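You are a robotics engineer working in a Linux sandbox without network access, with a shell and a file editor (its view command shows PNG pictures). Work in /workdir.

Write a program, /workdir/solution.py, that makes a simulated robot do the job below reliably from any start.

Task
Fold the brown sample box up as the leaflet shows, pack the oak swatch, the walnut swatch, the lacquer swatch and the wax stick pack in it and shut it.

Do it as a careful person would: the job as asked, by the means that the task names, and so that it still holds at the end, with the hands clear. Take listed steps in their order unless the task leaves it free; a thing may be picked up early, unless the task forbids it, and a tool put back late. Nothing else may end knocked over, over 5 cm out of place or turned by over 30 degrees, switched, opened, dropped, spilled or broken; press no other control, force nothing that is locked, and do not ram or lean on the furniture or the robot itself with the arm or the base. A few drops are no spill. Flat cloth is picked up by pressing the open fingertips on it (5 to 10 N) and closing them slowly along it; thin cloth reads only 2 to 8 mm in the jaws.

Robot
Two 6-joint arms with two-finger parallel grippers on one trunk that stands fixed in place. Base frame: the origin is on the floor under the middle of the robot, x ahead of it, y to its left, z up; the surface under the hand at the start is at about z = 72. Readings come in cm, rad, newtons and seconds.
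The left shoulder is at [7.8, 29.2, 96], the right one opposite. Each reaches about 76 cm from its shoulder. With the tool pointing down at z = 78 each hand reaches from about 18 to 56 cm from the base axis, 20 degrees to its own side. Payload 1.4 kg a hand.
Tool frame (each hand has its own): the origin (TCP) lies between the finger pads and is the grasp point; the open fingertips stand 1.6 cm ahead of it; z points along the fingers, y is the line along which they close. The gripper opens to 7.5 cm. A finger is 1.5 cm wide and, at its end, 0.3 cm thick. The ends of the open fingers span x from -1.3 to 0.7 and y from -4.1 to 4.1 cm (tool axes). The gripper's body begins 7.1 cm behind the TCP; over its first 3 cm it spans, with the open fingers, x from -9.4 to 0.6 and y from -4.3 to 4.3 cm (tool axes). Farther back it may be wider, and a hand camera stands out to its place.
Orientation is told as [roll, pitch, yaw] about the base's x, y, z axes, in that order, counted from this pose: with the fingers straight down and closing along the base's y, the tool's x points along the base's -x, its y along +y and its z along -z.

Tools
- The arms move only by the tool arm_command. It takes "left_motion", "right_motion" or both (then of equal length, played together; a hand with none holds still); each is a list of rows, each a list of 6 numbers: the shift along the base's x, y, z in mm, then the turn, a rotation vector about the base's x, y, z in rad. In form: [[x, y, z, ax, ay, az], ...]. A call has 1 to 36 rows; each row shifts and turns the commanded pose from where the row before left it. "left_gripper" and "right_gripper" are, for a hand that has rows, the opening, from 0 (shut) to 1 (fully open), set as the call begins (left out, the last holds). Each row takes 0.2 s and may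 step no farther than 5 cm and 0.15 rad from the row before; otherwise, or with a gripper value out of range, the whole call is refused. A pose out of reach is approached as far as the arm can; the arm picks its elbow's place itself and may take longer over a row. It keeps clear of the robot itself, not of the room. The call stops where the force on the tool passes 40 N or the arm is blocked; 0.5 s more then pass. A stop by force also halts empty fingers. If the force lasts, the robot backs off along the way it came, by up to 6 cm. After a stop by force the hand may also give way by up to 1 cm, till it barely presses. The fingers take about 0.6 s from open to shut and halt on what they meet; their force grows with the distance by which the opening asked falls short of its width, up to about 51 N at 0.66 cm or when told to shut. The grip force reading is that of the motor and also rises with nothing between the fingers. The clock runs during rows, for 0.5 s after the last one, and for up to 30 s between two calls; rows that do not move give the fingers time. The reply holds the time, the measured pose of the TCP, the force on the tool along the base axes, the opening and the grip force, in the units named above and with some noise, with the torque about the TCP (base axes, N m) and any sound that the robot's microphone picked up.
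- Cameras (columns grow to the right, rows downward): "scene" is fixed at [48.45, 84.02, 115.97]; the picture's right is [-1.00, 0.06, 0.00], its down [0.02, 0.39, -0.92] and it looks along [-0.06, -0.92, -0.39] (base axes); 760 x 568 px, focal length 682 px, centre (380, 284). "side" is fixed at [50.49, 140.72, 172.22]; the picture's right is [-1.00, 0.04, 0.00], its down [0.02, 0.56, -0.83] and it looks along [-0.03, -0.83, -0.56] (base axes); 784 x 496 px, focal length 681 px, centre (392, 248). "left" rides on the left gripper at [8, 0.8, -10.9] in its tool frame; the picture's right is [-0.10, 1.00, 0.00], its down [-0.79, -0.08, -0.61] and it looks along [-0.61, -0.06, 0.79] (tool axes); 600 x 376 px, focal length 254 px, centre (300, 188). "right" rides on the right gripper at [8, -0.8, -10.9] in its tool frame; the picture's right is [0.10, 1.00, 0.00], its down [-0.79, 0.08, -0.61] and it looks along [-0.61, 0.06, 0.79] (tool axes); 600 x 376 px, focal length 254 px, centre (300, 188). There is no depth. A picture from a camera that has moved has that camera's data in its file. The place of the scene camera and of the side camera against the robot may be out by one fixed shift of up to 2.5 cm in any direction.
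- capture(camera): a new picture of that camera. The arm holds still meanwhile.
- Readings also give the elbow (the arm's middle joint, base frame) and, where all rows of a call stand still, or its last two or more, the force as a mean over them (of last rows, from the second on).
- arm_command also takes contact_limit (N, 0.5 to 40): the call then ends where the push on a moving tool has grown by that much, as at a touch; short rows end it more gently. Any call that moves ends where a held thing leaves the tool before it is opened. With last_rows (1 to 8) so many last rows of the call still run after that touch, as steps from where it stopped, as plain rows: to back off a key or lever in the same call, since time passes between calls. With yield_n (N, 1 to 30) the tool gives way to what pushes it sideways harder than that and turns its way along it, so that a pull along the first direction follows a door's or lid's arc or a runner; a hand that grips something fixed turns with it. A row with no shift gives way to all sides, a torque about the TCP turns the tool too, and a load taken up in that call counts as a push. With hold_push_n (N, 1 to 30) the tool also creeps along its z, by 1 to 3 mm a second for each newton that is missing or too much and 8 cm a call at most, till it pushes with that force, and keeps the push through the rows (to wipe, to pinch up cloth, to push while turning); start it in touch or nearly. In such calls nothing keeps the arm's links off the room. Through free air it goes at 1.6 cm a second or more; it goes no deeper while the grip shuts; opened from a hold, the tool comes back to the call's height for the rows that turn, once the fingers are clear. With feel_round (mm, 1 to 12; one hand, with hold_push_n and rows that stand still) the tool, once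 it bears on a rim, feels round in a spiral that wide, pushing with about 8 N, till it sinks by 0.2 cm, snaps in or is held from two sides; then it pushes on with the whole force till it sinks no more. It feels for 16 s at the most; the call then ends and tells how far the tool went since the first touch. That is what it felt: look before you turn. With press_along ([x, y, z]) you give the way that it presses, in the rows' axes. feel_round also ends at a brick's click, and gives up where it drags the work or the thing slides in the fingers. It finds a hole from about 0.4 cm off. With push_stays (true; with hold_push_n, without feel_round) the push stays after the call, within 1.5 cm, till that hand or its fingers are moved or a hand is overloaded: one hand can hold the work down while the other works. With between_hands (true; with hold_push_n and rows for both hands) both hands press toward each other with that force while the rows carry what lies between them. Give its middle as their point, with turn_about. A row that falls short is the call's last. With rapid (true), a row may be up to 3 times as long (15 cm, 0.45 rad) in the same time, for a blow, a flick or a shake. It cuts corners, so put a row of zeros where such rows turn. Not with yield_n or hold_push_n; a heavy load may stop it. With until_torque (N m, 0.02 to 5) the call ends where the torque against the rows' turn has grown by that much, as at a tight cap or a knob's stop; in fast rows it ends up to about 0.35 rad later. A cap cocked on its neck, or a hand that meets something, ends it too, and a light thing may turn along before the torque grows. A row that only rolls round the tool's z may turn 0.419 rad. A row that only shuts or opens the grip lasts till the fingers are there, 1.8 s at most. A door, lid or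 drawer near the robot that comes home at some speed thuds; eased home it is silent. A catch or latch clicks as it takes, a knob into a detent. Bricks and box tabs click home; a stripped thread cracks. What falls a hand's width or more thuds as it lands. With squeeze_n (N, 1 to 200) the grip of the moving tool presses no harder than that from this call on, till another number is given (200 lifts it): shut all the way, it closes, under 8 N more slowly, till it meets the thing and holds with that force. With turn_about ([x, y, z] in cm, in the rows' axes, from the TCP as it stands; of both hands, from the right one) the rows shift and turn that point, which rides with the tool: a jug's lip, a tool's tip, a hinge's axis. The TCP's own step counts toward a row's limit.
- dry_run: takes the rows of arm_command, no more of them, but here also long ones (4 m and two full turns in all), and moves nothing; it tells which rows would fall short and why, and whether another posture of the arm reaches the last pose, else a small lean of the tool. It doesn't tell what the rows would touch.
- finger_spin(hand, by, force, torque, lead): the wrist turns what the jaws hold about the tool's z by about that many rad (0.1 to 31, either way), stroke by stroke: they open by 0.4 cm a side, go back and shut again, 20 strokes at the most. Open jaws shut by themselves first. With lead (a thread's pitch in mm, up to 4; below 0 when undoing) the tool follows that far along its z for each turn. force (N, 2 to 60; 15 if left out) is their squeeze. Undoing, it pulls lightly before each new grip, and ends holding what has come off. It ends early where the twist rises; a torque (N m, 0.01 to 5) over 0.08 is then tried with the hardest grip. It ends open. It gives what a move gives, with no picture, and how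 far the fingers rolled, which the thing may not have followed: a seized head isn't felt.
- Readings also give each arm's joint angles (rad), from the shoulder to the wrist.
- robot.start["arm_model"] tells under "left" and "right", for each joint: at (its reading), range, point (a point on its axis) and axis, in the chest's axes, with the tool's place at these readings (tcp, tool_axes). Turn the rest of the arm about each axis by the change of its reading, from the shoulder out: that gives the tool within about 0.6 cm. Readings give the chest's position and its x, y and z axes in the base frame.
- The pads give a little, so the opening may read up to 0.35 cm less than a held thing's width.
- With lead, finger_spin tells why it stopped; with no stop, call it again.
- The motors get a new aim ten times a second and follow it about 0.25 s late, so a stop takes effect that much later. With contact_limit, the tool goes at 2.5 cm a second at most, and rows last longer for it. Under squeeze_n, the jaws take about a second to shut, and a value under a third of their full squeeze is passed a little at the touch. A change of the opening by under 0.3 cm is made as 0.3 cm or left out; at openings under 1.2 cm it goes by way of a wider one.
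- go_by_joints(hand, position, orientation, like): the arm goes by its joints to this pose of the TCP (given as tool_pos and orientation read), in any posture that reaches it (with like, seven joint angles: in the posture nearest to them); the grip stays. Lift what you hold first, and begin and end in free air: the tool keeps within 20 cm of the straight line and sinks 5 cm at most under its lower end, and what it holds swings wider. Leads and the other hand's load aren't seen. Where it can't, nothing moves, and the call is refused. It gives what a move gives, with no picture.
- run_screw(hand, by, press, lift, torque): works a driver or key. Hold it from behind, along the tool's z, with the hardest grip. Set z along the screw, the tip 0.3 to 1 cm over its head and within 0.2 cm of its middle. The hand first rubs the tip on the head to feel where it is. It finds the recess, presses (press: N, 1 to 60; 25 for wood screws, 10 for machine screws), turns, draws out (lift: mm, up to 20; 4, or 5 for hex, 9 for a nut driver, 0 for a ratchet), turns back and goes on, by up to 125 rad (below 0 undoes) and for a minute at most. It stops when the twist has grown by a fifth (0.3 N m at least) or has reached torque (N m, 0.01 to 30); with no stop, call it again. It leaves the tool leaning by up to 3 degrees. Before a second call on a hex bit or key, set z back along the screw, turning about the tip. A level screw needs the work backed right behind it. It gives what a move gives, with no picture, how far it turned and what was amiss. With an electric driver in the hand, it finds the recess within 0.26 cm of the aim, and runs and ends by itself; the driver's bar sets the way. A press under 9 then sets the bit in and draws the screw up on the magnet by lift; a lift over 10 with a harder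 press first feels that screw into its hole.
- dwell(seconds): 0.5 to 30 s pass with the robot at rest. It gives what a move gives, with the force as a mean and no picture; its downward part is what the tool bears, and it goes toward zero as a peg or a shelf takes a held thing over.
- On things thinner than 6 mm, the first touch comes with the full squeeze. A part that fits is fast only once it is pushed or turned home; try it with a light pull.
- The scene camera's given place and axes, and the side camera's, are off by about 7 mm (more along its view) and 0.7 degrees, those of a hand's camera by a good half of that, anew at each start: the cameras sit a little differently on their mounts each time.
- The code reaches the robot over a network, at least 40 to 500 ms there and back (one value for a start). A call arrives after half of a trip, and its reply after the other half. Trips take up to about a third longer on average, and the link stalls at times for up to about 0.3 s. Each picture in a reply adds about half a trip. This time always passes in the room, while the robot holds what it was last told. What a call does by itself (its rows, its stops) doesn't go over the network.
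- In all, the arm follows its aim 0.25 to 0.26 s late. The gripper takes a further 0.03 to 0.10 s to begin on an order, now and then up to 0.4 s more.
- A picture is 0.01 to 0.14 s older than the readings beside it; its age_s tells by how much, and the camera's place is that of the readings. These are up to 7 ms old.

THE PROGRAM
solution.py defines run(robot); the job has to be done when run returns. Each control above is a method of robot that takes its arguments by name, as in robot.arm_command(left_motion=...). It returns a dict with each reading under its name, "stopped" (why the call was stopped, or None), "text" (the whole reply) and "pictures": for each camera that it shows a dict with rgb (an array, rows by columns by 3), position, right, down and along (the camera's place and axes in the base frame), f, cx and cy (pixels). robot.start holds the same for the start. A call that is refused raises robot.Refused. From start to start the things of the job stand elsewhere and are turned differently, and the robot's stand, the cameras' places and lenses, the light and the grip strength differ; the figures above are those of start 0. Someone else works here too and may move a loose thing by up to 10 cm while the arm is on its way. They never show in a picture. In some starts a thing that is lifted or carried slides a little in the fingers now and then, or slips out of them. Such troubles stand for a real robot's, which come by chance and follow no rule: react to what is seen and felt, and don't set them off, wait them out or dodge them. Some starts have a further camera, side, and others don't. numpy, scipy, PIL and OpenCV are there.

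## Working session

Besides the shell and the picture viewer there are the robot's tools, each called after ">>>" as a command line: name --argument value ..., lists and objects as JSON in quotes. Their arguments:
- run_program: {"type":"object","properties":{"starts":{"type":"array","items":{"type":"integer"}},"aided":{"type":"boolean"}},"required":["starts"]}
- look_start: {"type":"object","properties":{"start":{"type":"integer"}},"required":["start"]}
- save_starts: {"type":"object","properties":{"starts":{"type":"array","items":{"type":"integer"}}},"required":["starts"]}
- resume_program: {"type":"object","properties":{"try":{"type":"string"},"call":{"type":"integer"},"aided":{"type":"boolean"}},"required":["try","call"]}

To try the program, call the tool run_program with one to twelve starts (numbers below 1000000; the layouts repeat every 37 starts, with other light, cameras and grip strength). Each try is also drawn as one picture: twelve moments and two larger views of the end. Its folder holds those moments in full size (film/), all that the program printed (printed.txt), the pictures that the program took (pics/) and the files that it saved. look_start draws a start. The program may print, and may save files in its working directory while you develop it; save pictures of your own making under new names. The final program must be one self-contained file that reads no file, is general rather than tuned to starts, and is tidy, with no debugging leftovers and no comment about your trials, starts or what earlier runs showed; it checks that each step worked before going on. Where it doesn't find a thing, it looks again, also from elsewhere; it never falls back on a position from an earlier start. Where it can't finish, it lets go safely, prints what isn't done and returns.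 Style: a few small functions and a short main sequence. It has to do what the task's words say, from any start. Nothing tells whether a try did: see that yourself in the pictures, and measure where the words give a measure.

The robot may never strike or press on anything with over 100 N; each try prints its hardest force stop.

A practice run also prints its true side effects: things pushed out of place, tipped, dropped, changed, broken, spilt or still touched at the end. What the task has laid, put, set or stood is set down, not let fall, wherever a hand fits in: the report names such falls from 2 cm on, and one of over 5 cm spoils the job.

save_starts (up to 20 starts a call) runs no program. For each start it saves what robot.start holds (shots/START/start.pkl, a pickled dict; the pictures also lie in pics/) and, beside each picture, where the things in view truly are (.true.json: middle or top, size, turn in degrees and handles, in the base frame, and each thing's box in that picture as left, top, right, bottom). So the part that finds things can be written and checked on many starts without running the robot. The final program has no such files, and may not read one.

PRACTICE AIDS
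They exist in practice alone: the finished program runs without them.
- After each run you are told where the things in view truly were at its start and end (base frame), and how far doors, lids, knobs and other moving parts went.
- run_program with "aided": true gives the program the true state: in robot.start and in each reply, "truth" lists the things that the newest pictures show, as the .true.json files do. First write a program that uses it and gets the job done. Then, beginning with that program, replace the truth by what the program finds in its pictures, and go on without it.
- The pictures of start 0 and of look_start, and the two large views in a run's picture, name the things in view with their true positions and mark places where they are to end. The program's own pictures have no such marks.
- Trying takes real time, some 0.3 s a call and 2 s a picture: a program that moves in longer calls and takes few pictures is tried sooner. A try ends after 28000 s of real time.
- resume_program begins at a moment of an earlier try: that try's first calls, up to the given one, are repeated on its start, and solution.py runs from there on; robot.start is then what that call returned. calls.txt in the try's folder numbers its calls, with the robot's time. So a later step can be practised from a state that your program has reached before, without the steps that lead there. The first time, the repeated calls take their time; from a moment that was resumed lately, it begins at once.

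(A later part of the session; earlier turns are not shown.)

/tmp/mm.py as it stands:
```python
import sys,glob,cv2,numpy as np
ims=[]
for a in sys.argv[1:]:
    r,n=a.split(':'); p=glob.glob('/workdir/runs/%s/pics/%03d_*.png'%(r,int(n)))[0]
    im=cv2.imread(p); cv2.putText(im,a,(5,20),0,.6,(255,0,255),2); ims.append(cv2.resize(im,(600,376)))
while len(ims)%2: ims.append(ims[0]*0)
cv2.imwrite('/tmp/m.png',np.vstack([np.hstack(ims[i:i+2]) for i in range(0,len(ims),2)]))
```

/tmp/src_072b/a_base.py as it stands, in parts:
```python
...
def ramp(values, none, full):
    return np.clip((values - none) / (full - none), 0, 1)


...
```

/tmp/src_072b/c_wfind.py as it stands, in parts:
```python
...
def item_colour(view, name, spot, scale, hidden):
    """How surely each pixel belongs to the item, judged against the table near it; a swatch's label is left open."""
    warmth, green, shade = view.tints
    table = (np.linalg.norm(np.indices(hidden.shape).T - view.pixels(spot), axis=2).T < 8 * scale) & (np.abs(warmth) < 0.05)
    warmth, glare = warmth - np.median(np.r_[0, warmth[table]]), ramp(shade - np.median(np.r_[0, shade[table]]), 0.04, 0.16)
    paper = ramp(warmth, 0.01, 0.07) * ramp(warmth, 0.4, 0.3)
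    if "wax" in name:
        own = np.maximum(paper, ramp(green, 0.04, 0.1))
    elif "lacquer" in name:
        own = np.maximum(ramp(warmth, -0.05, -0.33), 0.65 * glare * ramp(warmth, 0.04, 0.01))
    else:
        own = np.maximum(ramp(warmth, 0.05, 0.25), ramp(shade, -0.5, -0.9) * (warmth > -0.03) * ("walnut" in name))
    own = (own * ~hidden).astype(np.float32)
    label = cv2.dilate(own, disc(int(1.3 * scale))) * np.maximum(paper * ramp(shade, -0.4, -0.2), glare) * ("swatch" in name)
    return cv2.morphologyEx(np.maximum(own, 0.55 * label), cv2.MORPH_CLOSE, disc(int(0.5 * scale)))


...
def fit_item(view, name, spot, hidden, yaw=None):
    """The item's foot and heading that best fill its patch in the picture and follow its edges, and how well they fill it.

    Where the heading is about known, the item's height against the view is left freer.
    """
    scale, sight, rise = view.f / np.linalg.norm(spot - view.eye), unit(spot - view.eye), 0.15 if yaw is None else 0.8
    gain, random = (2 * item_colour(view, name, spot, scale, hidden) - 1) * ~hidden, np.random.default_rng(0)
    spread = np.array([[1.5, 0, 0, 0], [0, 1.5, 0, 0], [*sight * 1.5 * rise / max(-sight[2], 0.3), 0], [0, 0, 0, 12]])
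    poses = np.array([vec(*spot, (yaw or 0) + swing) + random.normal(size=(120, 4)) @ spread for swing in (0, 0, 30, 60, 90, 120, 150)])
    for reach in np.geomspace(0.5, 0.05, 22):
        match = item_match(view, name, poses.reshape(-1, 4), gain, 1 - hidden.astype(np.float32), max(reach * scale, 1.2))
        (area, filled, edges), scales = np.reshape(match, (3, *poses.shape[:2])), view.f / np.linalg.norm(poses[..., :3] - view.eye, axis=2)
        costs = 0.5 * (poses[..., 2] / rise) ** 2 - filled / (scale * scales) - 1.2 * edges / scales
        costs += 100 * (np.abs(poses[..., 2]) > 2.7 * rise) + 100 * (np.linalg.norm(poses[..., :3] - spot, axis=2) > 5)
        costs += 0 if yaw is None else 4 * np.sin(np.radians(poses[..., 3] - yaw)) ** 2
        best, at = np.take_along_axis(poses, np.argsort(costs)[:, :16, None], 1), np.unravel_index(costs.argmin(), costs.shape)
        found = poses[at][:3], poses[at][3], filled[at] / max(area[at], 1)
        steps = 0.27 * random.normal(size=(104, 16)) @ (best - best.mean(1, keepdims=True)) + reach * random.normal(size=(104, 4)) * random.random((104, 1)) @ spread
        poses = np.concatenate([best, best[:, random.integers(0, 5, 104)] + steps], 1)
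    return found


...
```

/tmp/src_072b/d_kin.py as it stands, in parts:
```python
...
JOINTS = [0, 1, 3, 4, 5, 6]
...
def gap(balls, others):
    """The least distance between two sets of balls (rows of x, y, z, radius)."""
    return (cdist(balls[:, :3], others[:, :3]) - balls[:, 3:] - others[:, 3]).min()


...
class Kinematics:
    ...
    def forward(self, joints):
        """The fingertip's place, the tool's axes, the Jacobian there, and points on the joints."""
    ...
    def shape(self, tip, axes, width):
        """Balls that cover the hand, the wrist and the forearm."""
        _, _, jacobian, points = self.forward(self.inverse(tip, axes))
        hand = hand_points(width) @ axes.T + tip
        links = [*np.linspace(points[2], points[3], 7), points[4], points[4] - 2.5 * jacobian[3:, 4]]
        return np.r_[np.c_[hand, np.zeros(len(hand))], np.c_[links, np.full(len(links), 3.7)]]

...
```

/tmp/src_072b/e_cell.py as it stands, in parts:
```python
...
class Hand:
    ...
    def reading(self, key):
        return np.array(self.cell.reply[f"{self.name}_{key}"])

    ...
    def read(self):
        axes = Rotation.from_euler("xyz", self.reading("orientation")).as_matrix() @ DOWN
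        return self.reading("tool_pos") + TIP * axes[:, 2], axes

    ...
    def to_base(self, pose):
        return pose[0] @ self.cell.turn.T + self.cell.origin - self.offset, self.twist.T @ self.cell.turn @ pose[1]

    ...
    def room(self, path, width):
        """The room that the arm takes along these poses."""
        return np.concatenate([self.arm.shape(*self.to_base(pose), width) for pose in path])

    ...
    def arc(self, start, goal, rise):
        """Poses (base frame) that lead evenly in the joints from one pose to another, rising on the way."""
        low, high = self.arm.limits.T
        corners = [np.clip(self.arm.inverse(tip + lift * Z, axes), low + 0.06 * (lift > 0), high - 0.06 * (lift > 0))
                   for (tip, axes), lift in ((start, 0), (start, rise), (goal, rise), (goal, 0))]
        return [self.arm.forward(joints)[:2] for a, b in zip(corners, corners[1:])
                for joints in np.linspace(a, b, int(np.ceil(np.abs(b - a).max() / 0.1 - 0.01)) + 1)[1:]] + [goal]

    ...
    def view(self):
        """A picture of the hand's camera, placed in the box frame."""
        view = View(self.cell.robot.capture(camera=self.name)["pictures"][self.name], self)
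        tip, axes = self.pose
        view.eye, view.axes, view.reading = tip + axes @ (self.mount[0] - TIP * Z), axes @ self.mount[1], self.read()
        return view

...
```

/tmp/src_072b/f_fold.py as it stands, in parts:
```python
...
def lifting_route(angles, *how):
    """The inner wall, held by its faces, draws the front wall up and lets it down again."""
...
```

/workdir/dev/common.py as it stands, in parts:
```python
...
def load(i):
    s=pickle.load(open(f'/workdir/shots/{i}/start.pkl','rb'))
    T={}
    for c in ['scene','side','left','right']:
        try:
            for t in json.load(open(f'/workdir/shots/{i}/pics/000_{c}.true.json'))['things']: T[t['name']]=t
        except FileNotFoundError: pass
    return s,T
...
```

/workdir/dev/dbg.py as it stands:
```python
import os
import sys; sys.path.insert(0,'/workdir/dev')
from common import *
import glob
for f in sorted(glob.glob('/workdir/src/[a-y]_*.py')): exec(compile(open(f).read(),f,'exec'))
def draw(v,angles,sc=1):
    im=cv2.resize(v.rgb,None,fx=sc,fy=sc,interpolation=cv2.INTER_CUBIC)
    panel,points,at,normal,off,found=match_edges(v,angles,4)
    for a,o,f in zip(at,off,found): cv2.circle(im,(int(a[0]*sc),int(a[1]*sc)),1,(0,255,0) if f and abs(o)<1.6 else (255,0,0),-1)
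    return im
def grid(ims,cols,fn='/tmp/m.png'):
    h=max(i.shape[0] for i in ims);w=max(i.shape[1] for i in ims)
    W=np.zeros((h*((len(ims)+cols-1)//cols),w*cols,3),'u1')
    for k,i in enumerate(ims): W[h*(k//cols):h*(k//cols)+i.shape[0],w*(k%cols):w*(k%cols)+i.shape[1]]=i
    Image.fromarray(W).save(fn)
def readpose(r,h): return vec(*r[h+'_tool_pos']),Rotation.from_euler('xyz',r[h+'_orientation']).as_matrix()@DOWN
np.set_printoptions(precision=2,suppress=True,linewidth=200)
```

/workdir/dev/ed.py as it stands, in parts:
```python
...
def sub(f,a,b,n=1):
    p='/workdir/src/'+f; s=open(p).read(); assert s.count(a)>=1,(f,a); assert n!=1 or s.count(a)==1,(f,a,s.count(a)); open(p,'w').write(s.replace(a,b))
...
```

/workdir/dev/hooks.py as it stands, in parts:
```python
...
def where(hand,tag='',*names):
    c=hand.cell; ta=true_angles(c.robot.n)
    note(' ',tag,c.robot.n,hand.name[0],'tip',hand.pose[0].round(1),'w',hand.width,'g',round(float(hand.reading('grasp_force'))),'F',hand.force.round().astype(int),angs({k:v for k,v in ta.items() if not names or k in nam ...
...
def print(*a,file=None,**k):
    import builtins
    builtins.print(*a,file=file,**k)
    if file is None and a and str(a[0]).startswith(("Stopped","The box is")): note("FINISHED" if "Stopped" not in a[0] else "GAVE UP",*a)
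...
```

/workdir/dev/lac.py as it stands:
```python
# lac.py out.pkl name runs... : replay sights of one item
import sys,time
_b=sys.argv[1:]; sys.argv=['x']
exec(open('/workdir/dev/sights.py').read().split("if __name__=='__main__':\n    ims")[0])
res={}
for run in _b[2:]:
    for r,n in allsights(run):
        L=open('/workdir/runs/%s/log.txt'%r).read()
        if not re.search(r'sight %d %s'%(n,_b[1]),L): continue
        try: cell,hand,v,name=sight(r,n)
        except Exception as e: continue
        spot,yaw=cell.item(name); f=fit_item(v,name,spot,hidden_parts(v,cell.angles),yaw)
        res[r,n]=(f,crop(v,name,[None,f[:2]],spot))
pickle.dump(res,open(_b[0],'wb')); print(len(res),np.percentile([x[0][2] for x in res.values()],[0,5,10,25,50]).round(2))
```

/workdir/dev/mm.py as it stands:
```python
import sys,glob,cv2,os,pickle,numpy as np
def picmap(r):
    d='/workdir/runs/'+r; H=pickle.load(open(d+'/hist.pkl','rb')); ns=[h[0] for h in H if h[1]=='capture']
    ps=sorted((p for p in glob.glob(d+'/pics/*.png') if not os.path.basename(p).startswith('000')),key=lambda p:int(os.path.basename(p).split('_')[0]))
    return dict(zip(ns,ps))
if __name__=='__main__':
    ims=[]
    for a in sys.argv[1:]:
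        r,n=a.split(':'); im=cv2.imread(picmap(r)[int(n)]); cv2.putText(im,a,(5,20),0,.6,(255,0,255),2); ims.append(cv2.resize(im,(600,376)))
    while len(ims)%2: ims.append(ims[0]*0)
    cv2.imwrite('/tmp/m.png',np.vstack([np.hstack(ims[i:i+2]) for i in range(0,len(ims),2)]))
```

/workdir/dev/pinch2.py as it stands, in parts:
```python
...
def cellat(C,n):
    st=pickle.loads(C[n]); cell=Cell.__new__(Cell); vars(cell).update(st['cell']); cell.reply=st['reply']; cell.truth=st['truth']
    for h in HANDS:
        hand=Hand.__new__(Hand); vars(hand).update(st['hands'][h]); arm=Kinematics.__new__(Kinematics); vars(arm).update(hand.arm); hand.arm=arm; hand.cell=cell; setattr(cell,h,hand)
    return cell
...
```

```bash
cd /workdir; python3 - <<'EOF'
exec(open('/workdir/dev/ed.py').read())
sub('c_wfind.py','own = np.maximum(ramp(warmth, -0.05, -0.33), 0.65 * glare * ramp(warmth, 0.04, 0.01))',
 'blue = ramp(warmth, -0.025, -0.13 - 0.2 * ramp(shade, -0.1, -0.5))\n        own = np.maximum(blue, 0.65 * glare * ramp(warmth, 0.04, 0.01))')
EOF
python3 dev/lac.py /tmp/lacB.pkl lacq 072 071 070 069
cat > dev/laccmp.py <<'EOF'
import pickle,sys,numpy as np,cv2
A,B=(pickle.load(open(p,'rb')) for p in sys.argv[1:3]); ims=[]
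for k in A:
    a,b=A[k][0],B[k][0]; d=np.linalg.norm((a[0]-b[0])[:2]); 
    if d>float(sys.argv[3]) or min(a[2],b[2])<.55:
        for x in (A,B):
            im=x[k][1].copy(); cv2.putText(im,'%s:%d %.2f z%.1f'%(k[0][:3]+k[0][9:],k[1],x[k][0][2],x[k][0][0][2]),(3,14),0,.45,(255,0,255),1); ims.append(im[:,:,::-1])
print(len(ims)//2); ims=ims[:36]
while len(ims)%6: ims.append(ims[0]*0)
cv2.imwrite('/tmp/m.png',np.vstack([np.hstack(ims[i:i+6]) for i in range(0,len(ims),6)]))
EOF
python3 dev/laccmp.py /tmp/lacA.pkl /tmp/lacB.pkl 0.35
```

```text
75 [-0.06  0.41  0.77  0.86  0.9 ]
13
```

View /tmp/m.png

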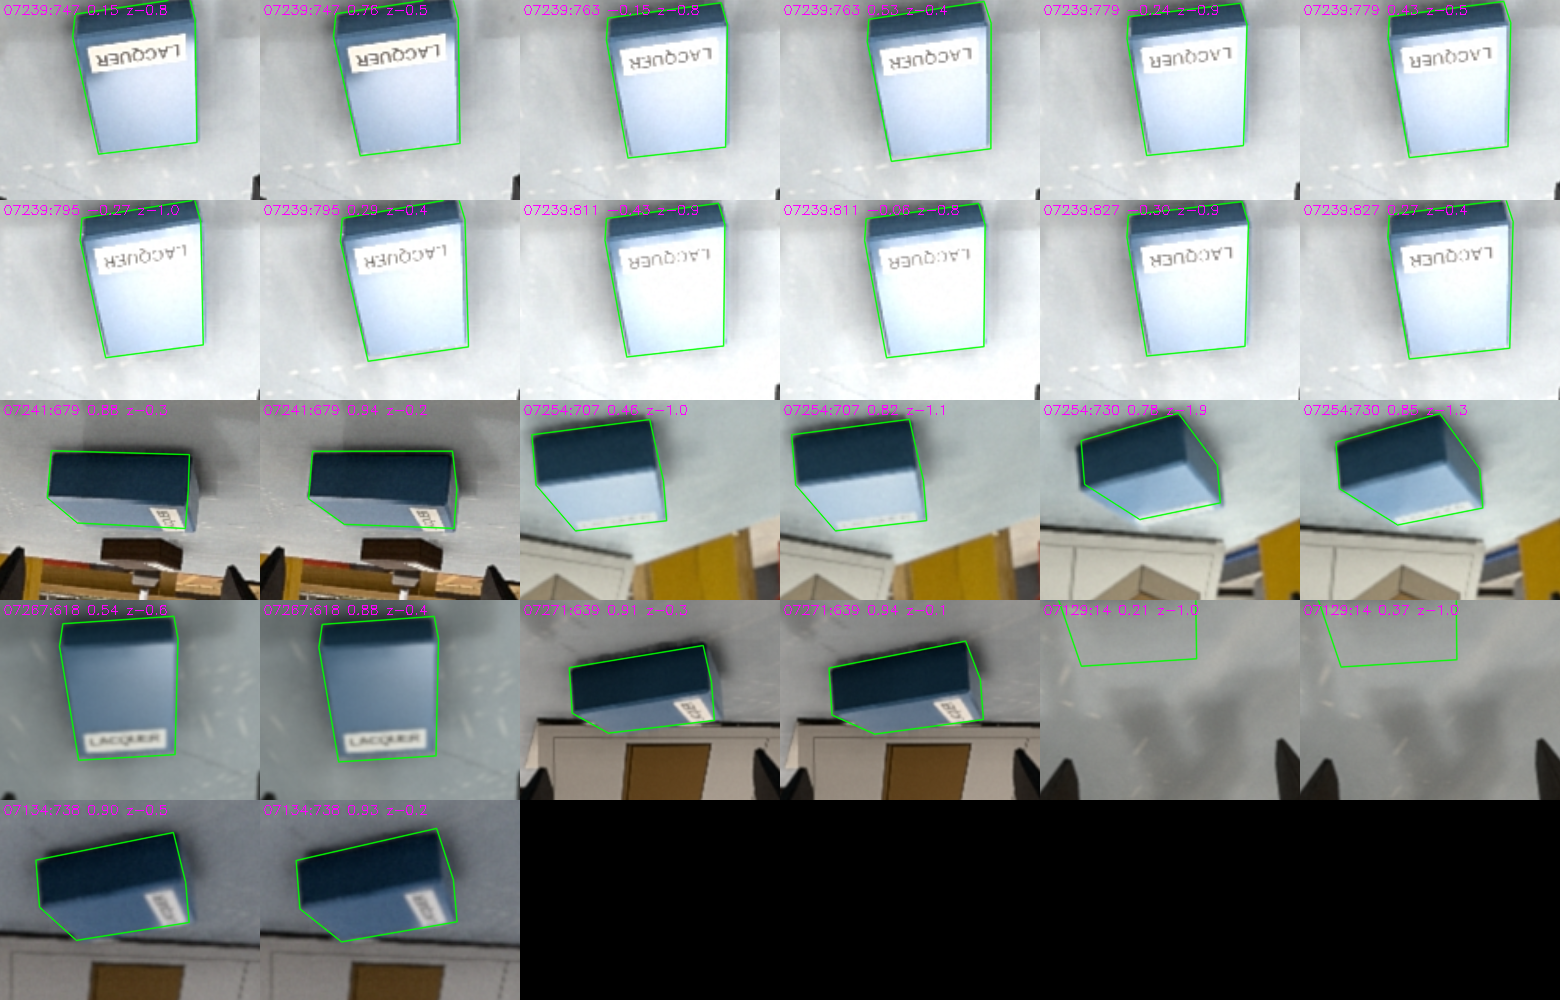

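```bash
cd /workdir; python3 - <<'EOF'
exec(open('/workdir/dev/ed.py').read())
sub('c_wfind.py','gain, random = (2 * item_colour(view, name, spot, scale, hidden) - 1) * ~hidden, np.random.default_rng(0)',
 'gain, random = (2 * item_colour(view, name, spot, scale, hidden) - 1) * ~hidden, np.random.default_rng(0)\n    gain = np.where(view.rgb.min(2) > 245, np.maximum(gain, 0), gain)')
EOF
python3 dev/lac.py /tmp/lacC.pkl lacq 072_start39; W=170 dev/part 072_start40 330 450 | grep -v "route\|felt" | head -90
```

```text
6 [0.33 0.37 0.4  0.47 0.49]
  around 331 r tip [8.8,-3.0,3.2] w 3.0 g 0 F [0,0,1] sideR=89 boxerr [-1.1,0.4] 0.5
  gripped 332 r tip [8.8,-3.0,3.2] w 0.2 g 56 F [-1,0,2] sideR=89 boxerr [-1.0,0.3] 0.5
  steered 334 r tip [8.7,-2.9,3.3] w 0.2 g 56 F [1,-1,1] sideR=88 boxerr [-1.1,0.9] -3.7
look 337 r 0.82 off [0.1,-0.4,-0.3] [-3.6,2.1,-1.5] boxerr [-1.4,0.1] 0.3
--- pinch inner left 4.7 1 10
  second look 0.57
look 342 l 0.8 off [-0.2,0.6,-0.2] [-1.3,-0.2,-3.5] boxerr [-0.7,0.1] 0.2
  shut 351 l tip [4.7,-14.9,-0.3] w 6.41 g 16 F [-2,0,28]  boxerr [-0.7,-0.1] 0.2
  rolled 352 l tip [4.4,-14.2,1.5] w 4.36 g 15 F [4,-5,28] inner=41 boxerr [-0.9,0.2] 1.2 tilt 5
  held 353 l tip [4.3,-14.2,1.5] w 4.18 g 17 F [-2,-1,26] inner=43 boxerr [-0.9,0.2] 1.2
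look 356 l 0.74 off [-0.1,0.6,-0.1] [-1.1,0.2,-3.5] boxerr [-0.7,0.1] 0.5 inner 19/21
--- roll inner 142.37 left 0 15 1
look 358 l 0.82 off [-0.2,0.7,0.0] [-1.7,-2.6,-3.6] boxerr [-0.9,0.0] 1.5 inner 19/21
  around 362 l tip [-0.0,-15.7,1.2] w 2.98 g 0 F [-2,-1,-1] inner=21 boxerr [-0.9,0.0] 1.5
  gripped 363 l tip [-0.2,-15.2,2.3] w 0.22 g 56 F [2,1,6] inner=47 boxerr [-1.0,0.3] 0.5
  rolled 366 l tip [-0.4,-10.4,2.5] w 0.22 g 56 F [4,-1,4] top=8 inner=141 boxerr [-0.8,0.3] -0.5 tilt 1
  held 367 l tip [-0.4,-10.4,2.5] w 0.22 g 56 F [2,-1,4] top=7 inner=141 boxerr [-0.8,0.3] -0.5 tilt 1
look 371 l 0.84 off [-0.2,0.7,-0.5] [-0.7,-0.8,-3.6] boxerr [-0.6,0.4] -0.1 inner 80/80
--- lift front right 0 15 1 [-2.0,4.0,0.3] 36 45 -45
look 373 l 0.79 off [-0.0,0.7,-0.6] [2.0,0.7,-3.6] boxerr [-0.6,0.2] -0.4
  holding 378 l tip [-1.7,4.3,0.0] w 0.0 g 43 F [-1,0,17]  boxerr [-0.6,0.2] -0.4
TXT 379 right hand out of reach, approached as far as the arm can: row 19 (row 19: the arm would meet the other arm; short by 1.0 cm and 0.017 rad)
TXT 379 the left forearm leant on something, up to 14 N
STOP 379 stopped in row 20 (right hand): the arm was blocked (upper arm on the other arm); the commanded pose is now the measured one
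TXT 380 right hand out of reach, approached as far as the arm can: row 1 (row 1: the arm would meet the other arm; short by 1.8 cm and 0.017 rad)
TXT 380 the right upper arm leant on something, up to 9 N
TXT 381 right hand out of reach, approached as far as the arm can: row 1 (row 1: the arm would meet the other arm; short by 3.2 cm and 0.017 rad)
TXT 381 the right forearm leant on something, up to 5 N
!!! FAILED 381 fold_front a pose was out of reach
TXT 382 left hand out of reach, approached as far as the arm can: row 1 (row 1: the arm would meet the other arm; short by 0.6 cm and 0.017 rad)
TXT 382 the left forearm leant on something, up to 8 N
TXT 383 left hand out of reach, approached as far as the arm can: row 2 (row 2: the arm would meet the other arm; short by 2.0 cm and 0.0 rad)
TXT 383 the left forearm leant on something, up to 8 N
TXT 384 the left forearm leant on something, up to 8 N
TXT 385 the left forearm leant on something, up to 13 N
TXT 386 right hand out of reach, approached as far as the arm can: row 2 (row 2: the arm would meet the other arm; short by 2.0 cm and 0.0 rad)
TXT 386 the left forearm leant on something, up to 9 N
TXT 387 the right forearm leant on something, up to 7 N
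resync right [-0.81,0.53,-1.32]
resync left [-0.46,0.15,-0.4]
located 397 5 [32.89,-9.88] 136.75 boxerr [-0.6,0.0] 0.3 inner=81 sideR=90 fearR=88 sideL=91 fearL=91 TRUE sideR=88 fearR=87 sideL=91 inner=80 fearL=74
items True oak [51.8,12.5] wal [67.5,2.2] lac [44.9,-55.6] wax [74.3,13.3]
--- lift front right 0 15 1 [-2.0,4.0,0.3] 36 45 -45
look 400 l 0.85 off [-0.0,0.7,-0.6] [2.0,0.3,-3.6] boxerr [-0.6,-0.1] 0.0 front -5/0 inner 84/80
  holding 405 l tip [-1.8,4.1,0.1] w 0.0 g 42 F [-1,0,19]  boxerr [-0.6,0.0] 0.0
TXT 406 right hand out of reach, approached as far as the arm can: row 19 (row 19: the arm would meet the other arm; short by 1.0 cm and 0.017 rad)
TXT 406 the left forearm leant on something, up to 15 N
STOP 406 stopped in row 20 (right hand): the arm was blocked (upper arm on the other arm); the commanded pose is now the measured one
TXT 407 right hand out of reach, approached as far as the arm can: row 1 (row 1: the arm would meet the other arm; short by 1.5 cm and 0.017 rad)
TXT 407 the right upper arm leant on something, up to 9 N
TXT 408 right hand out of reach, approached as far as the arm can: row 1 (row 1: the arm would meet the other arm; short by 2.6 cm and 0.035 rad)
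TXT 408 the right upper arm leant on something, up to 5 N
!!! FAILED 408 fold_front a pose was out of reach
TXT 409 left hand out of reach, approached as far as the arm can: row 1 (row 1: the arm would meet the other arm; short by 0.5 cm and 0.017 rad)
TXT 409 the left forearm leant on something, up to 7 N
TXT 410 left hand out of reach, approached as far as the arm can: row 2 (row 2: the arm would meet the other arm; short by 2.0 cm and 0.0 rad)
TXT 410 the left forearm leant on something, up to 6 N
TXT 411 the right upper arm leant on something, up to 6 N
TXT 412 the right upper arm leant on something, up to 7 N
TXT 413 right hand out of reach, approached as far as the arm can: row 2 (row 2: the arm would meet the other arm; short by 1.8 cm and 0.0 rad)
TXT 413 the left forearm leant on something, up to 7 N
TXT 414 the right forearm leant on something, up to 7 N
resync right [-0.6,0.5,-0.77]
resync left [-0.25,0.18,-0.31]
located 424 5 [33.42,-9.72] 136.9 boxerr [-0.4,0.5] 0.1 front=-3 inner=84 sideR=90 fearR=88 sideL=91 fearL=76 TRUE sideR=88 fearR=87 sideL=91 inner=80 fearL=74
items True oak [52.2,12.9] wal [67.9,2.7] lac [45.4,-55.1] wax [74.5,13.9]
--- lift front right 0 15 1 [-2.0,4.0,0.3] 36 45 -45
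look 427 l 0.84 off [0.2,0.8,-0.5] [2.0,0.3,-3.6] boxerr [-0.5,0.2] -0.0 front -4/0 inner 84/80
  holding 432 l tip [-1.7,4.0,0.1] w 0.0 g 36 F [1,-1,18]  boxerr [-0.6,0.2] -0.0
TXT 433 right hand out of reach, approached as far as the arm can: row 19 (row 19: the arm would meet the other arm; short by 0.7 cm and 0.017 rad)
TXT 433 the right forearm leant on something, up to 20 N
TXT 434 right hand out of reach, approached as far as the arm can: row 1 (row 1: the arm would meet the other arm; short by 2.3 cm and 0.035 rad)
TXT 434 the right forearm leant on something, up to 17 N
TXT 435 right hand out of reach, approached as far as the arm can: row 1 (row 1: the arm would meet the other arm; short by 2.3 cm and 0.035 rad)
TXT 435 the right forearm leant on something, up to 15 N
!!! FAILED 435 fold_front a pose was out of reach
TXT 436 left hand out of reach, approached as far as the arm can: row 1 (row 1: the arm would meet the other arm; short by 2.1 cm and 0.052 rad)
TXT 436 the right forearm leant on something, up to 14 N
TXT 437 left hand out of reach, approached as far as the arm can: row 3 (row 3: the arm would meet the robot's body; short by 1.6 cm and 0.0 rad)
TXT 437 the left forearm leant on something, up to 13 N
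TXT 438 right hand out of reach, approached as far as the arm can: row 1 (row 1: the arm would meet the other arm; short by 0.6 cm and 0.017 rad)
TXT 438 the right forearm leant on something, up to 8 N
TXT 439 right hand out of reach, approached as far as the arm can: row 2 (row 2: the arm would meet the other arm; short by 2.0 cm and 0.0 rad)
TXT 439 the right forearm leant on something, up to 7 N
TXT 440 the right forearm leant on something, up to 8 N
resync right [-0.52,0.11,-1.35]
TXT 441 left hand out of reach, approached as far as the arm can: row 1 (row 1: the arm would meet the robot's body; short by 4.0 cm and 0.0 rad)
TXT 442 left hand out of reach, approached as far as the arm can: row 1 (row 1: the arm would meet the robot's body; short by 4.0 cm and 0.0 rad)
TXT 443 left hand out of reach, approached as far as the arm can: row 1 (row 1: the arm would meet the robot's body; short by 4.0 cm and 0.0 rad)
--- lift front right 0 15 1 [-2.0,4.0,0.3] 36 45 -45
```

```bash
cd /workdir; cat src/d_kin.py
```

```text
# ---- The arms' shape and kinematics; tips and axes may be single poses or arrays of them ----

JOINTS = [0, 1, 3, 4, 5, 6]
STIFFNESS = vec(80, 80, 80, 10, 10, 10)
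FINGER = np.array([(0, 0.6, 0.25), (1.6, 1.3, 0.5), (3, 2.5, 0.8), (4.7, 4, 1.5), (6.5, 7.3, 2.4), (8, 9.4, 2.55),
                   (10.5, 9.4, 2.55)])


@lru_cache(200)
def hand_points(width):
    """Points on the outside of the hand, in the tool's axes from the middle between the fingertips."""
    points = [(x, side * (width / 2 + thickness), -behind) for behind, flare, thickness in FINGER
              for x in np.linspace(-flare, 0.6, 2 + int(behind / 2)) for side in (1, -1)]
    points += [(x, y, z) for x in (-9.4, -4.4, 0.6) for y in (-4.3, 0, 4.3) for z in (-8.7, -11.7)]
    points += [2.8 * heading(turn) + vec(-4.45, 0, z) for turn in range(0, 360, 60) for z in (-14, -18, -22)]
    points += [(x, y, z) for x in (4, 7.8, 10.3) for y in (-1.8, 1.8) for z in (-12.3, -15)]
    return np.array(points)


def hand_meets(pose, width, points, margin=0.3):
    """Whether the hand, short of its very tips, meets the table or any of the points."""
    own = hand_points(width)
    if (own[own[:, 2] < -2] @ pose[1][2]).min() + pose[0][2] < margin:
        return True
    x, y, z = ((points - pose[0]) @ pose[1]).T
    y, behind = np.abs(y), -z
    flare, thickness = (np.interp(behind, FINGER[:, 0], FINGER[:, i]) + margin for i in (1, 2))
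    finger = (np.abs(behind - 5.5) < 5.5) & (x > -flare) & (x < 0.6 + margin) & (y > width / 2 - margin) & (y < width / 2 + thickness)
    palm = (np.abs(behind - 10.2) < 1.5 + margin) & (np.abs(x + 4.4) < 5 + margin) & (y < 4.3 + margin)
    wrist = (np.abs(behind - 20) < 9) & (np.hypot(x + 4.45, y) < 3 + margin)
    camera = (np.abs(behind - 13.6) < 1.4 + margin) & (np.abs(x - 5) < 5.3 + margin) & (y < 1.8 + margin)
    return (finger | palm | wrist | camera).any()


def gap(balls, others):
    """The least distance between two sets of balls (rows of x, y, z, radius)."""
    return (cdist(balls[:, :3], others[:, :3]) - balls[:, 3:] - others[:, 3]).min()


def trunk_gap(tip, axes, width):
    """How far the hand stays from the place, round the trunk's crossbar, that the arms refuse to enter."""
    x, z = (axes[..., i, :] @ hand_points(width).T + tip[..., i, None] for i in (0, 2))
    return np.maximum(x - 16.3, np.abs(z - 84) - 5.1).min(-1)


class Kinematics:
    least_bend = 0.55

    def __init__(self, start, hand):
        model, chest = start["arm_model"][hand], vec(*start["chest position"])
        self.zero = np.array(model["at"])[JOINTS]
        self.limits = np.array(model["range"])[JOINTS]
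        self.points = np.array(model["point"])[JOINTS] + chest
        self.axes = unit(np.array(model["axis"])[JOINTS])
        self.tool = np.array(model["tool_axes"]).T
        self.tip = vec(*model["tcp"]) + chest + TIP * self.tool[:, 2]
        tip, axes, _, points = self.forward(np.zeros(6))
        wrist = vec(points[5, 0], *points[4, 1:])
        self.wrist = (wrist - tip) @ axes
        self.links = np.diff([*points[:4], wrist], axis=0)[:, ::2]
        self.mirror = vec(1, np.sign(self.axes[0, 2]), 1)

    def forward(self, joints):
        """The fingertip's place, the tool's axes, the Jacobian there, and points on the joints."""
        turn, shift, points, axes = np.eye(3), np.zeros(3), [], []
        for point, axis, change in zip(self.points, self.axes, joints - self.zero):
            points.append(turn @ point + shift)
            axes.append(turn @ axis)
            own = rot(axis * change)
            turn, shift = turn @ own, shift + turn @ (point - own @ point)
        tip, points, axes = turn @ self.tip + shift, np.array(points), np.array(axes)
        return tip, turn @ self.tool, np.r_[np.cross(axes, tip - points).T, axes.T], points

    def inverse(self, tip, axes):
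        shoulder, upper, fore, last = self.links
        wrist = (tip + axes @ self.wrist - self.points[0]) * self.mirror
        swing = np.arctan2(wrist[..., 1], wrist[..., 0])
        cos, sin = np.cos(swing), np.sin(swing)
        (x0, x1, x2), (z0, z1, z2) = ((cos * v[..., 0] + sin * v[..., 1], cos * v[..., 1] - sin * v[..., 0], v[..., 2])
                                      for v in (axes[..., 0] * self.mirror, axes[..., 2] * self.mirror))
        pitch, bend = np.arctan2(-z0, -z2) + np.pi, np.arccos(np.clip(z1, -1, 1))
        ahead, up = np.sin(pitch), np.cos(pitch)
        roll = np.arctan2(x1 * np.sin(bend) - z1 * (x0 * ahead + x2 * up), x0 * up - x2 * ahead)
        out = np.hypot(wrist[..., 0], wrist[..., 1]) - shoulder[0] - last[1] * ahead
        high = wrist[..., 2] - shoulder[1] - last[1] * up
        a, b = upper[1], np.hypot(*fore)
        knee = np.arccos(np.clip((out ** 2 + high ** 2 - a ** 2 - b ** 2) / (2 * a * b), -1, 1))
        lift = np.arctan2(out, high) - np.arctan2(b * np.sin(knee), a + b * np.cos(knee))
        elbow = knee - np.arctan2(*fore)
        return np.stack([swing, lift, elbow, pitch - lift - elbow, bend, roll], -1)

    def spare(self, tip, axes, width):
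        """How far (rad) a pose lies within the joints' ranges; below 0 if it is out of reach."""
        joints, (low, high) = self.inverse(tip, axes), self.limits.T
        return np.min([np.minimum(joints - low, high - joints).min(-1), (joints[..., 2] - self.least_bend) / 4,
                       trunk_gap(tip, axes, width) / 15], 0)

    def nearest(self, tip, axes, width):
        """A pose like this one, but turned into the joints' ranges and kept off the trunk."""
        for _ in range(12):
            joints = self.inverse(tip, axes)
            allowed = np.clip(joints, *self.limits.T)
            if np.abs(allowed - joints).max() < 0.005:
                break
            axes = self.forward(allowed)[1]
        return tip + np.clip(-trunk_gap(tip, axes, width), 0, 2) * X, axes

    def shape(self, tip, axes, width):
        """Balls that cover the hand, the wrist and the forearm."""
        _, _, jacobian, points = self.forward(self.inverse(tip, axes))
        hand = hand_points(width) @ axes.T + tip
        links = [*np.linspace(points[2], points[3], 7), points[4], points[4] - 2.5 * jacobian[3:, 4]]
        return np.r_[np.c_[hand, np.zeros(len(hand))], np.c_[links, np.full(len(links), 3.7)]]

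    def pushing(self, tip, axes, force, lever=(0, 0, 0)):
        """The pose to command so that the soft joints push with this force (N), or as much of it as they bear."""
        joints = self.inverse(tip, axes)
        at, turned, jacobian, _ = self.forward(joints)
        torque = (jacobian[:3].T @ force + jacobian[3:].T @ np.cross(lever, force)) / 100
        pushed, bent, _, _ = self.forward(joints + torque / STIFFNESS)
        excess = max(np.linalg.norm(pushed - at) / 11, np.linalg.norm(rotvec(bent @ turned.T)) / 0.34, 1)
        pushed, bent, _, _ = self.forward(joints + torque / STIFFNESS / excess)
        return tip + pushed - at, bent @ turned.T @ axes
```

```bash
cd /workdir; sed -n 1,25p dev/pinch2.py; cat > /tmp/t2.py <<'EOF'
import sys,pickle
exec(open('/workdir/dev/pinch2.py').read().split("if __name__")[0])
C=pickle.load(open('/workdir/runs/072_start40/cps.pkl','rb'))
np.set_printoptions(precision=1,suppress=True)
for n in (378,379,381,433):
    cell=cellat(C,n)
    S=[]
    for h in (cell.left,cell.right):
        j=h.reading('joint angles')[JOINTS]; tip,axes,jac,pts=h.arm.forward(j)
        print(n,h.name,j.round(2),'tip',tip,'\n',pts[1:].tolist().__repr__()[:0],*pts[1:])
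        S.append(h.arm.shape(*h.read(),round(h.width,1)))
    D=cdist(S[0][:,:3],S[1][:,:3])-S[0][:,3:]-S[1][:,3]; i,k=np.unravel_index(D.argmin(),D.shape)
    print('gap',D.min(),i-len(S[0]),k-len(S[1]),S[0][i],S[1][k])
cell=cellat(C,378)
h=cell.right; route=lifting_route(cell.angles,0,15,1)
o=cell.left.arm.shape(*cell.left.read(),0)
print([round(gap(h.room([p],w),o),1) for p,w,f in route])
for rise in (0,4,9,15,22):
    path=h.arc(h.command,h.to_base(route[0][0]),rise); print(rise,len(path),[round(gap(h.arm.shape(*p,3),o),1) for p in path[-14:]])
EOF
python3 /tmp/t2.py; ls runs/072_start40/film
```

```text
import sys,pickle
exec(open('/workdir/dev/dbg.py').read())
def cellat(C,n):
    st=pickle.loads(C[n]); cell=Cell.__new__(Cell); vars(cell).update(st['cell']); cell.reply=st['reply']; cell.truth=st['truth']
    for h in HANDS:
        hand=Hand.__new__(Hand); vars(hand).update(st['hands'][h]); arm=Kinematics.__new__(Kinematics); vars(arm).update(hand.arm); hand.arm=arm; hand.cell=cell; setattr(cell,h,hand)
    return cell
if __name__=='__main__':
  rows=[]
  for d in sorted(glob.glob('/workdir/runs/'+sys.argv[1]+'*')):
    C=pickle.load(open(d+'/cps.pkl','rb')); L=open(d+'/log.txt').read()
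    for m in re.finditer(r'--- pinch (\w+) (\w+) (\S+) (\S+)\n(?:(?!---).*\n)*?  shut (\d+).*\n(?:(?!---).*\n)*?  rolled (\d+) (.*)\n',L):
        name,h,n=m[1],m[2],int(m[5]); o=''; 
        for k in (n-1,n):
            c=cellat(C,k); hand=getattr(c,h); f=Flap(c.angles,name); tip,ax=hand.pose
            lean=np.degrees(np.arcsin(ax[:,2]@f.out)); tq=hand.reading('wrist_torque')@c.turn@np.cross(f.out,Z)
            o+=' lean %.1f tq %.2f w %.1f'%(lean,tq,hand.width)
        a=re.search(r'\w+=(\d+)',m[7]); sh=hand.toward_shoulder(tip)
        if tip[2]<2: rows.append('%s %s %s%2s sh %4.0f now %2.0f'%(d[-2:],name,h[0],m[4],wrap(bearing(sh)-bearing(-f.out)),c.truth.get(name,{}).get('now',-1))+o+' z %.1f g %.0f -> %s'%(tip[2],hand.reading('grasp_force'),a[1] if a else 0))
  print(*sorted(rows,key=lambda r:r[3:10]),sep='\n')
378 left [1.2 1.  1.3 0.4 2.1 0. ] tip [ 31.3 -14.8  72.5] 
  [ 6.7 28.1 96. ] [ 14.3   6.7 109.4] [ 21.4 -13.4  95.8] [ 23.5 -19.4  90.4] [ 24.3 -16.5  86.1]
378 right [-0.5 -0.1  1.9  1.4  1.6 -0.5] tip [ 22.8 -40.4  99. ] 
  [  7.8 -30.9  96. ] [  4.5 -29.3 122.2] [ 27.1 -40.2 124.6] [ 30.7 -41.9 117.3] [ 27.2 -40.2 113.7]
gap 17.313256612658193 -2 -115 [ 23.5 -19.5  90.4   3.7] [ 23.4 -38.6  99.    0. ]
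379 left [1.2 1.  1.3 0.3 2.1 0. ] tip [ 32.  -15.2  73.3] 
  [ 6.7 28.1 96. ] [ 14.2   6.8 109.6] [ 21.4 -13.3  96.1] [ 23.6 -19.6  91. ] [ 24.5 -16.7  86.6]
379 right [0.7 1.1 0.8 1.4 1.8 1.4] tip [42.4  0.1 82.1] 
  [  7.5 -28.7  96. ] [ 25.2 -14.  108.9] [ 44.6   2.2 108. ] [ 47.1   4.3 100.3] [44.4  1.  97.3]
gap 4.998072870874412 -4 -9 [ 20.2 -10.   98.3   3.7] [ 25.2 -14.  108.9   3.7]
381 left [1.2 1.  1.3 0.3 2.1 0. ] tip [ 31.8 -15.2  73.1] 
  [ 6.7 28.1 96. ] [ 14.2   6.8 109.5] [ 21.4 -13.3  96.1] [ 23.6 -19.5  90.9] [ 24.5 -16.7  86.5]
381 right [0.7 1.1 0.8 1.4 1.8 1.4] tip [43.   0.6 82.8] 
  [  7.5 -28.7  96. ] [ 25.2 -13.9 108.9] [ 44.5   2.3 108.8] [ 47.2   4.6 101.2] [44.6  1.2 98. ]
gap 4.961824133647773 -4 -9 [ 20.2 -10.   98.3   3.7] [ 25.2 -13.9 108.9   3.7]
433 left [1.2 1.  1.3 0.4 2.1 0.1] tip [ 31.6 -14.9  72.6] 
  [ 6.7 28.1 96. ] [ 14.4   6.7 109.4] [ 21.7 -13.3  95.9] [ 23.9 -19.4  90.6] [ 24.7 -16.4  86.2]
433 right [0.7 1.1 0.8 1.3 1.8 1.4] tip [42.9  1.1 81.9] 
  [  7.5 -28.7  96. ] [ 25.  -13.8 109. ] [ 44.1   2.6 108. ] [ 46.9   4.9 100.4] [44.3  1.6 97.2]
gap 5.074000914981421 -4 -9 [20.5 -9.9 98.1  3.7] [ 25.  -13.8 109.    3.7]
[np.float64(3.2), np.float64(6.5), np.float64(5.0), np.float64(5.1), np.float64(4.6), np.float64(5.1), np.float64(5.0)]
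0 20 [np.float64(13.5), np.float64(13.3), np.float64(12.2), np.float64(11.4), np.float64(10.7), np.float64(10.1), np.float64(10.2), np.float64(10.6), np.float64(11.1), np.float64(9.2), np.float64(7.2), np.float64(5.2), np.float64(3.2), np.float64(3.2)]
4 25 [np.float64(14.4), np.float64(13.5), np.float64(13.0), np.float64(12.6), np.float64(12.5), np.float64(10.6), np.float64(8.7), np.float64(6.7), np.float64(4.7), np.float64(2.7), np.float64(2.9), np.float64(3.1), np.float64(3.2), np.float64(3.2)]
9 30 [np.float64(15.3), np.float64(13.6), np.float64(11.9), np.float64(10.0), np.float64(8.1), np.float64(6.2), np.float64(4.1), np.float64(2.2), np.float64(2.4), np.float64(2.6), np.float64(2.8), np.float64(3.0), np.float64(3.2), np.float64(3.2)]
15 35 [np.float64(15.3), np.float64(13.9), np.float64(12.4), np.float64(10.7), np.float64(9.1), np.float64(7.4), np.float64(5.7), np.float64(4.0), np.float64(3.9), np.float64(3.7), np.float64(3.5), np.float64(3.4), np.float64(3.2), np.float64(3.2)]
22 42 [np.float64(14.8), np.float64(13.7), np.float64(12.5), np.float64(11.2), np.float64(9.9), np.float64(8.6), np.float64(7.3), np.float64(5.9), np.float64(5.3), np.float64(4.8), np.float64(4.3), np.float64(3.8), np.float64(3.2), np.float64(3.2)]
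00_0s.png
01_24s.png
02_61s.png
03_130s.png
04_187s.png
05_287s.png
06_368s.png
07_488s.png
08_605s.png
09_832s.png
10_1001s.png
11_1123s.png
```

```bash
cd /workdir; W=190 dev/part 072_start41 660 810 | grep -v "route\|felt" | head -70
```

```text
  sight 660 wax stick pack [-0.3,-0.1,-0.8] -0.54 0.96
  picked 665 l tip [-23.5,-20.9,-0.1] w 5.54 g 9 F [1,-1,2]  boxerr [0.6,0.3] 0.8
  miss [-0.23,0.1,0.19] 1.12
  over 670 l tip [-12.2,-15.9,1.0] w 5.54 g 9 F [0,-1,1]  boxerr [0.6,0.3] 0.8
  set 671 l tip [-12.2,-15.9,0.0] w 5.54 g 9 F [0,-1,1]  boxerr [0.6,0.3] 0.8
--- carry lacquer swatch right -14 51 1 1.8 [0.05,36.61,0.0] -20.59 3
  hazards right 2
  sight 676 lacquer swatch [-0.3,-0.5,-0.2] -1.85 0.9
  sight 679 lacquer swatch [-0.5,0.0,-0.3] -3.12 0.88
  picked 682 r tip [-27.1,-4.4,0.8] w 5.54 g 7 F [1,0,0]  boxerr [0.6,0.3] 0.8
  miss [-0.13,-0.04,-0.01] 0.94
  over 688 r tip [0.9,36.0,1.6] w 5.51 g 7 F [1,0,1]  boxerr [0.6,0.3] 0.8
  set 689 r tip [0.9,36.0,0.5] w 5.51 g 10 F [0,0,0]  boxerr [0.6,0.3] 0.8
!!! FAILED 691 pack walnut swatch the walnut swatch is out of reach
located 704 5 [39.98,-10.6] -163.65 boxerr [-0.5,-0.2] 0.7 front=90 inner=180 back=33 lid=2 tuck=76 sideR=90 fearR=90 wingR=102 sideL=90 fearL=90 wingL=104 TRUE fearR=90 inner=179 top=79 fro
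items True wal [76.0,13.9] lac [49.4,-45.1] wax [46.8,8.6]
--- carry walnut swatch left 270 53 1 2.6 [-24.38,-22.65,0.0] -299.57 3
  sight 707 walnut swatch [-0.5,1.3,-1.9] 3.05 0.79
  sight 713 walnut swatch None None 0.95
!!! FAILED 713 pack walnut swatch the walnut swatch is not where it was
located 726 5 [40.09,-10.61] -163.67 boxerr [-0.4,-0.2] 0.7 front=90 inner=180 back=33 lid=2 tuck=76 sideR=90 fearR=90 wingR=102 sideL=90 fearL=90 wingL=104 TRUE fearR=90 inner=179 top=79 fr
items True wal [76.1,13.9] lac [49.5,-45.1] wax [46.9,8.5]
--- carry walnut swatch left 270 53 1 2.6 [-24.27,-22.7,0.0] -299.56 3
  sight 729 walnut swatch [-0.5,1.2,-2.0] 3.76 0.77
TXT 733 left hand out of reach, approached as far as the arm can: row 1 (row 1: the arm is stretched; short by 0.9 cm and 0.0 rad)
!!! FAILED 733 pack walnut swatch a pose was out of reach
STOP 736 stopped in row 4 (left hand): the arm was blocked; the commanded pose is now the measured one
resync left [-0.85,-0.27,-2.33]
resync left [0.58,0.29,0.63]
located 746 5 [40.08,-10.6] -163.62 boxerr [-0.4,-0.2] 0.6 front=90 inner=180 back=33 lid=2 tuck=76 sideR=90 fearR=90 wingR=102 sideL=90 fearL=90 wingL=104 TRUE fearR=90 inner=179 top=79 fro
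items True wal [76.1,14.0] lac [49.5,-45.1] wax [46.9,8.6]
--- carry walnut swatch left 270 53 1 2.6 [-24.3,-22.67,0.0] -299.6 3
  sight 749 walnut swatch [-0.3,1.5,-2.1] 2.91 0.72
  sight 755 walnut swatch None None 0.65
!!! FAILED 755 pack walnut swatch the walnut swatch is not where it was
located 768 5 [40.08,-10.64] -163.64 boxerr [-0.4,-0.2] 0.6 front=90 inner=180 back=33 lid=2 tuck=76 sideR=90 fearR=90 wingR=102 sideL=90 fearL=90 wingL=104 TRUE fearR=90 inner=179 top=79 fr
items True wal [76.1,13.9] lac [49.4,-45.0] wax [46.9,8.5]
--- carry walnut swatch left 270 53 1 2.6 [-24.31,-22.71,0.0] -299.59 3
  sight 771 walnut swatch [-0.4,1.3,-2.0] 3.94 0.72
  sight 775 walnut swatch None None 0.8
!!! FAILED 775 pack walnut swatch the walnut swatch is not where it was
STOP 778 stopped in row 4 (left hand): the arm was blocked; the commanded pose is now the measured one
resync left [-0.23,0.0,-1.78]
located 788 5 [40.09,-10.62] -163.68 boxerr [-0.4,-0.2] 0.7 front=90 inner=180 back=33 lid=2 tuck=76 sideR=90 fearR=90 wingR=102 sideL=90 fearL=90 wingL=104 TRUE fearR=90 inner=179 top=79 fr
items True wal [76.1,13.9] lac [49.4,-45.1] wax [46.9,9.1]
--- carry walnut swatch left 270 53 1 2.6 [-24.27,-22.71,0.0] -299.55 3
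  sight 791 walnut swatch [-0.4,1.3,-1.9] 3.35 0.73
  sight 797 walnut swatch [-0.7,0.7,-2.2] -1.28 0.68
TXT 798 left hand out of reach, approached as far as the arm can: row 1 (row 1: the arm is stretched; short by 0.5 cm and 0.0 rad)
TXT 799 left hand out of reach, approached as far as the arm can: row 1 (row 1: the arm is stretched; short by 0.4 cm and 0.0 rad)
  picked 800 l tip [-39.0,-13.5,2.1] w 0.0 g 0 F [0,1,1]  boxerr [-0.4,-0.2] 0.7
  miss [2.13,-1.17,2.88] 0.27
!!! FAILED 800 pack walnut swatch the fingers missed the walnut swatch
```

```bash
cd /workdir; grep -h "^items" runs/072_start41/log.txt | head -4; grep -h "^items\|carry wal\|FAILED\|FINISHED" runs/071_start4/log.txt | head -20; cat runs/072_start41/printed.txt | tail -3; python3 - <<'EOF'
import json,glob,numpy as np
rows=[]
for d in sorted(glob.glob('/workdir/shots/*'),key=lambda d:int(d.split('/')[-1]) if d.split('/')[-1].isdigit() else 0):
    T={}
    for p in glob.glob(d+'/pics/*.true.json'):
        j=json.load(open(p)); j=j if isinstance(j,list) else j.get('things',j)
        for t in j: T[t['name']]=t
    o=[]
    for k,t in T.items():
        if 'swatch' in k or 'wax' in k:
            c=np.array(t.get('centre',t.get('middle',t.get('top'))))[:2]; r=min(np.linalg.norm(c-[6,30]),np.linalg.norm(c-[6,-30]))
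            if r>64: o.append('%s %s r%.1f'%(k[:6],c.round(1),r))
    if o: print(d[15:],*o)
EOF
```

```text
items True oak [68.6,17.6] wal [77.3,14.4] lac [65.7,1.8] wax [57.2,17.6]
items True wal [76.0,13.9] lac [49.4,-45.1] wax [46.8,8.6]
items True wal [76.1,13.9] lac [49.5,-45.1] wax [46.9,8.5]
items True wal [76.1,14.0] lac [49.5,-45.1] wax [46.9,8.6]
items True oak [68.3,18.3] wal [76.9,15.3] lac [66.3,2.8] wax [57.8,18.9]
!!! FAILED 520 fold_flap wingL (1.5, 4, -0.5) 88 95 the wingL does not stay up
items True oak [66.8,17.8] wal [75.3,14.8] lac [64.9,2.5] wax [56.5,18.4]
!!! FAILED 784 fold_flap tuck (0, 3, -3, 5, -5) 72 78 the tuck does not stay up
items True oak [67.9,17.3] wal [76.6,14.2] lac [66.0,2.0] wax [57.4,18.0]
!!! FAILED 925 pack oak swatch the oak swatch was moved
!!! FAILED 927 pack oak swatch the oak swatch was moved
!!! FAILED 1044 pack walnut swatch the walnut swatch cannot be brought into the box
items True wal [76.1,14.1] lac [50.6,-46.3] wax [47.7,8.7]
--- carry walnut swatch left 270 53 1 2.6 [-34.98,-17.51,0.0] -310.1 3
!!! FAILED 1062 pack walnut swatch the walnut swatch was moved
--- carry walnut swatch left -16 53 1 2.3 [-34.98,-17.51,0.0] -24.1 3
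!!! FAILED 1064 pack walnut swatch the walnut swatch was moved
--- carry walnut swatch left 270 22 1 0 [-3.2,-2.6,0.3] -360 2
!!! FAILED 1066 pack walnut swatch the walnut swatch was moved
--- carry walnut swatch left 270 12 1 0 [-3.2,-2.6,0.3] -360 2
!!! FAILED 1068 pack walnut swatch the walnut swatch was moved
--- carry walnut swatch left 270 12 1 0 [-3.2,-2.6,0.3] -360 2
!!! FAILED 1070 pack walnut swatch the walnut swatch was moved
Cell(robot)); note('FINISHED',robot.n)
Stopped: the fingers missed the walnut swatch. Not done: pack the swatches and the wax stick pack; shut the lid.
2 wax st [69.   4.1] r68.1
3 walnut [67.7  2.5] r67.6 wax st [74.2 13.6] r70.1
4 walnut [76.  13.6] r71.9 lacque [65.3  1.6] r65.7
8 walnut [70.4  5.6] r68.9
9 wax st [64.5 -3.8] r64.1
12 oak sw [77.6 22.1] r72.0
14 walnut [70.9  6.3] r69.1
15 wax st [74.2 14.2] r70.0
17 lacque [75.2 20.5] r69.8 wax st [66.4  8.3] r64.2
18 walnut [68.5 11.1] r65.3
19 lacque [68.1  7.2] r66.2
22 wax st [65.   3.3] r64.8
23 wax st [65.8 -6. ] r64.4
26 wax st [68.8  4.9] r67.6
34 walnut [72.6 20.4] r67.3 lacque [65.1 -4.2] r64.5 wax st [71.1  5.6] r69.5
35 oak sw [72.1 26.6] r66.2 walnut [69.8 10.8] r66.6
```

```bash
cd /workdir; python3 dev/mm.py 072_start41:707 072_start41:713 072_start41:791 072_start41:797
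```

```text
(no output)
```

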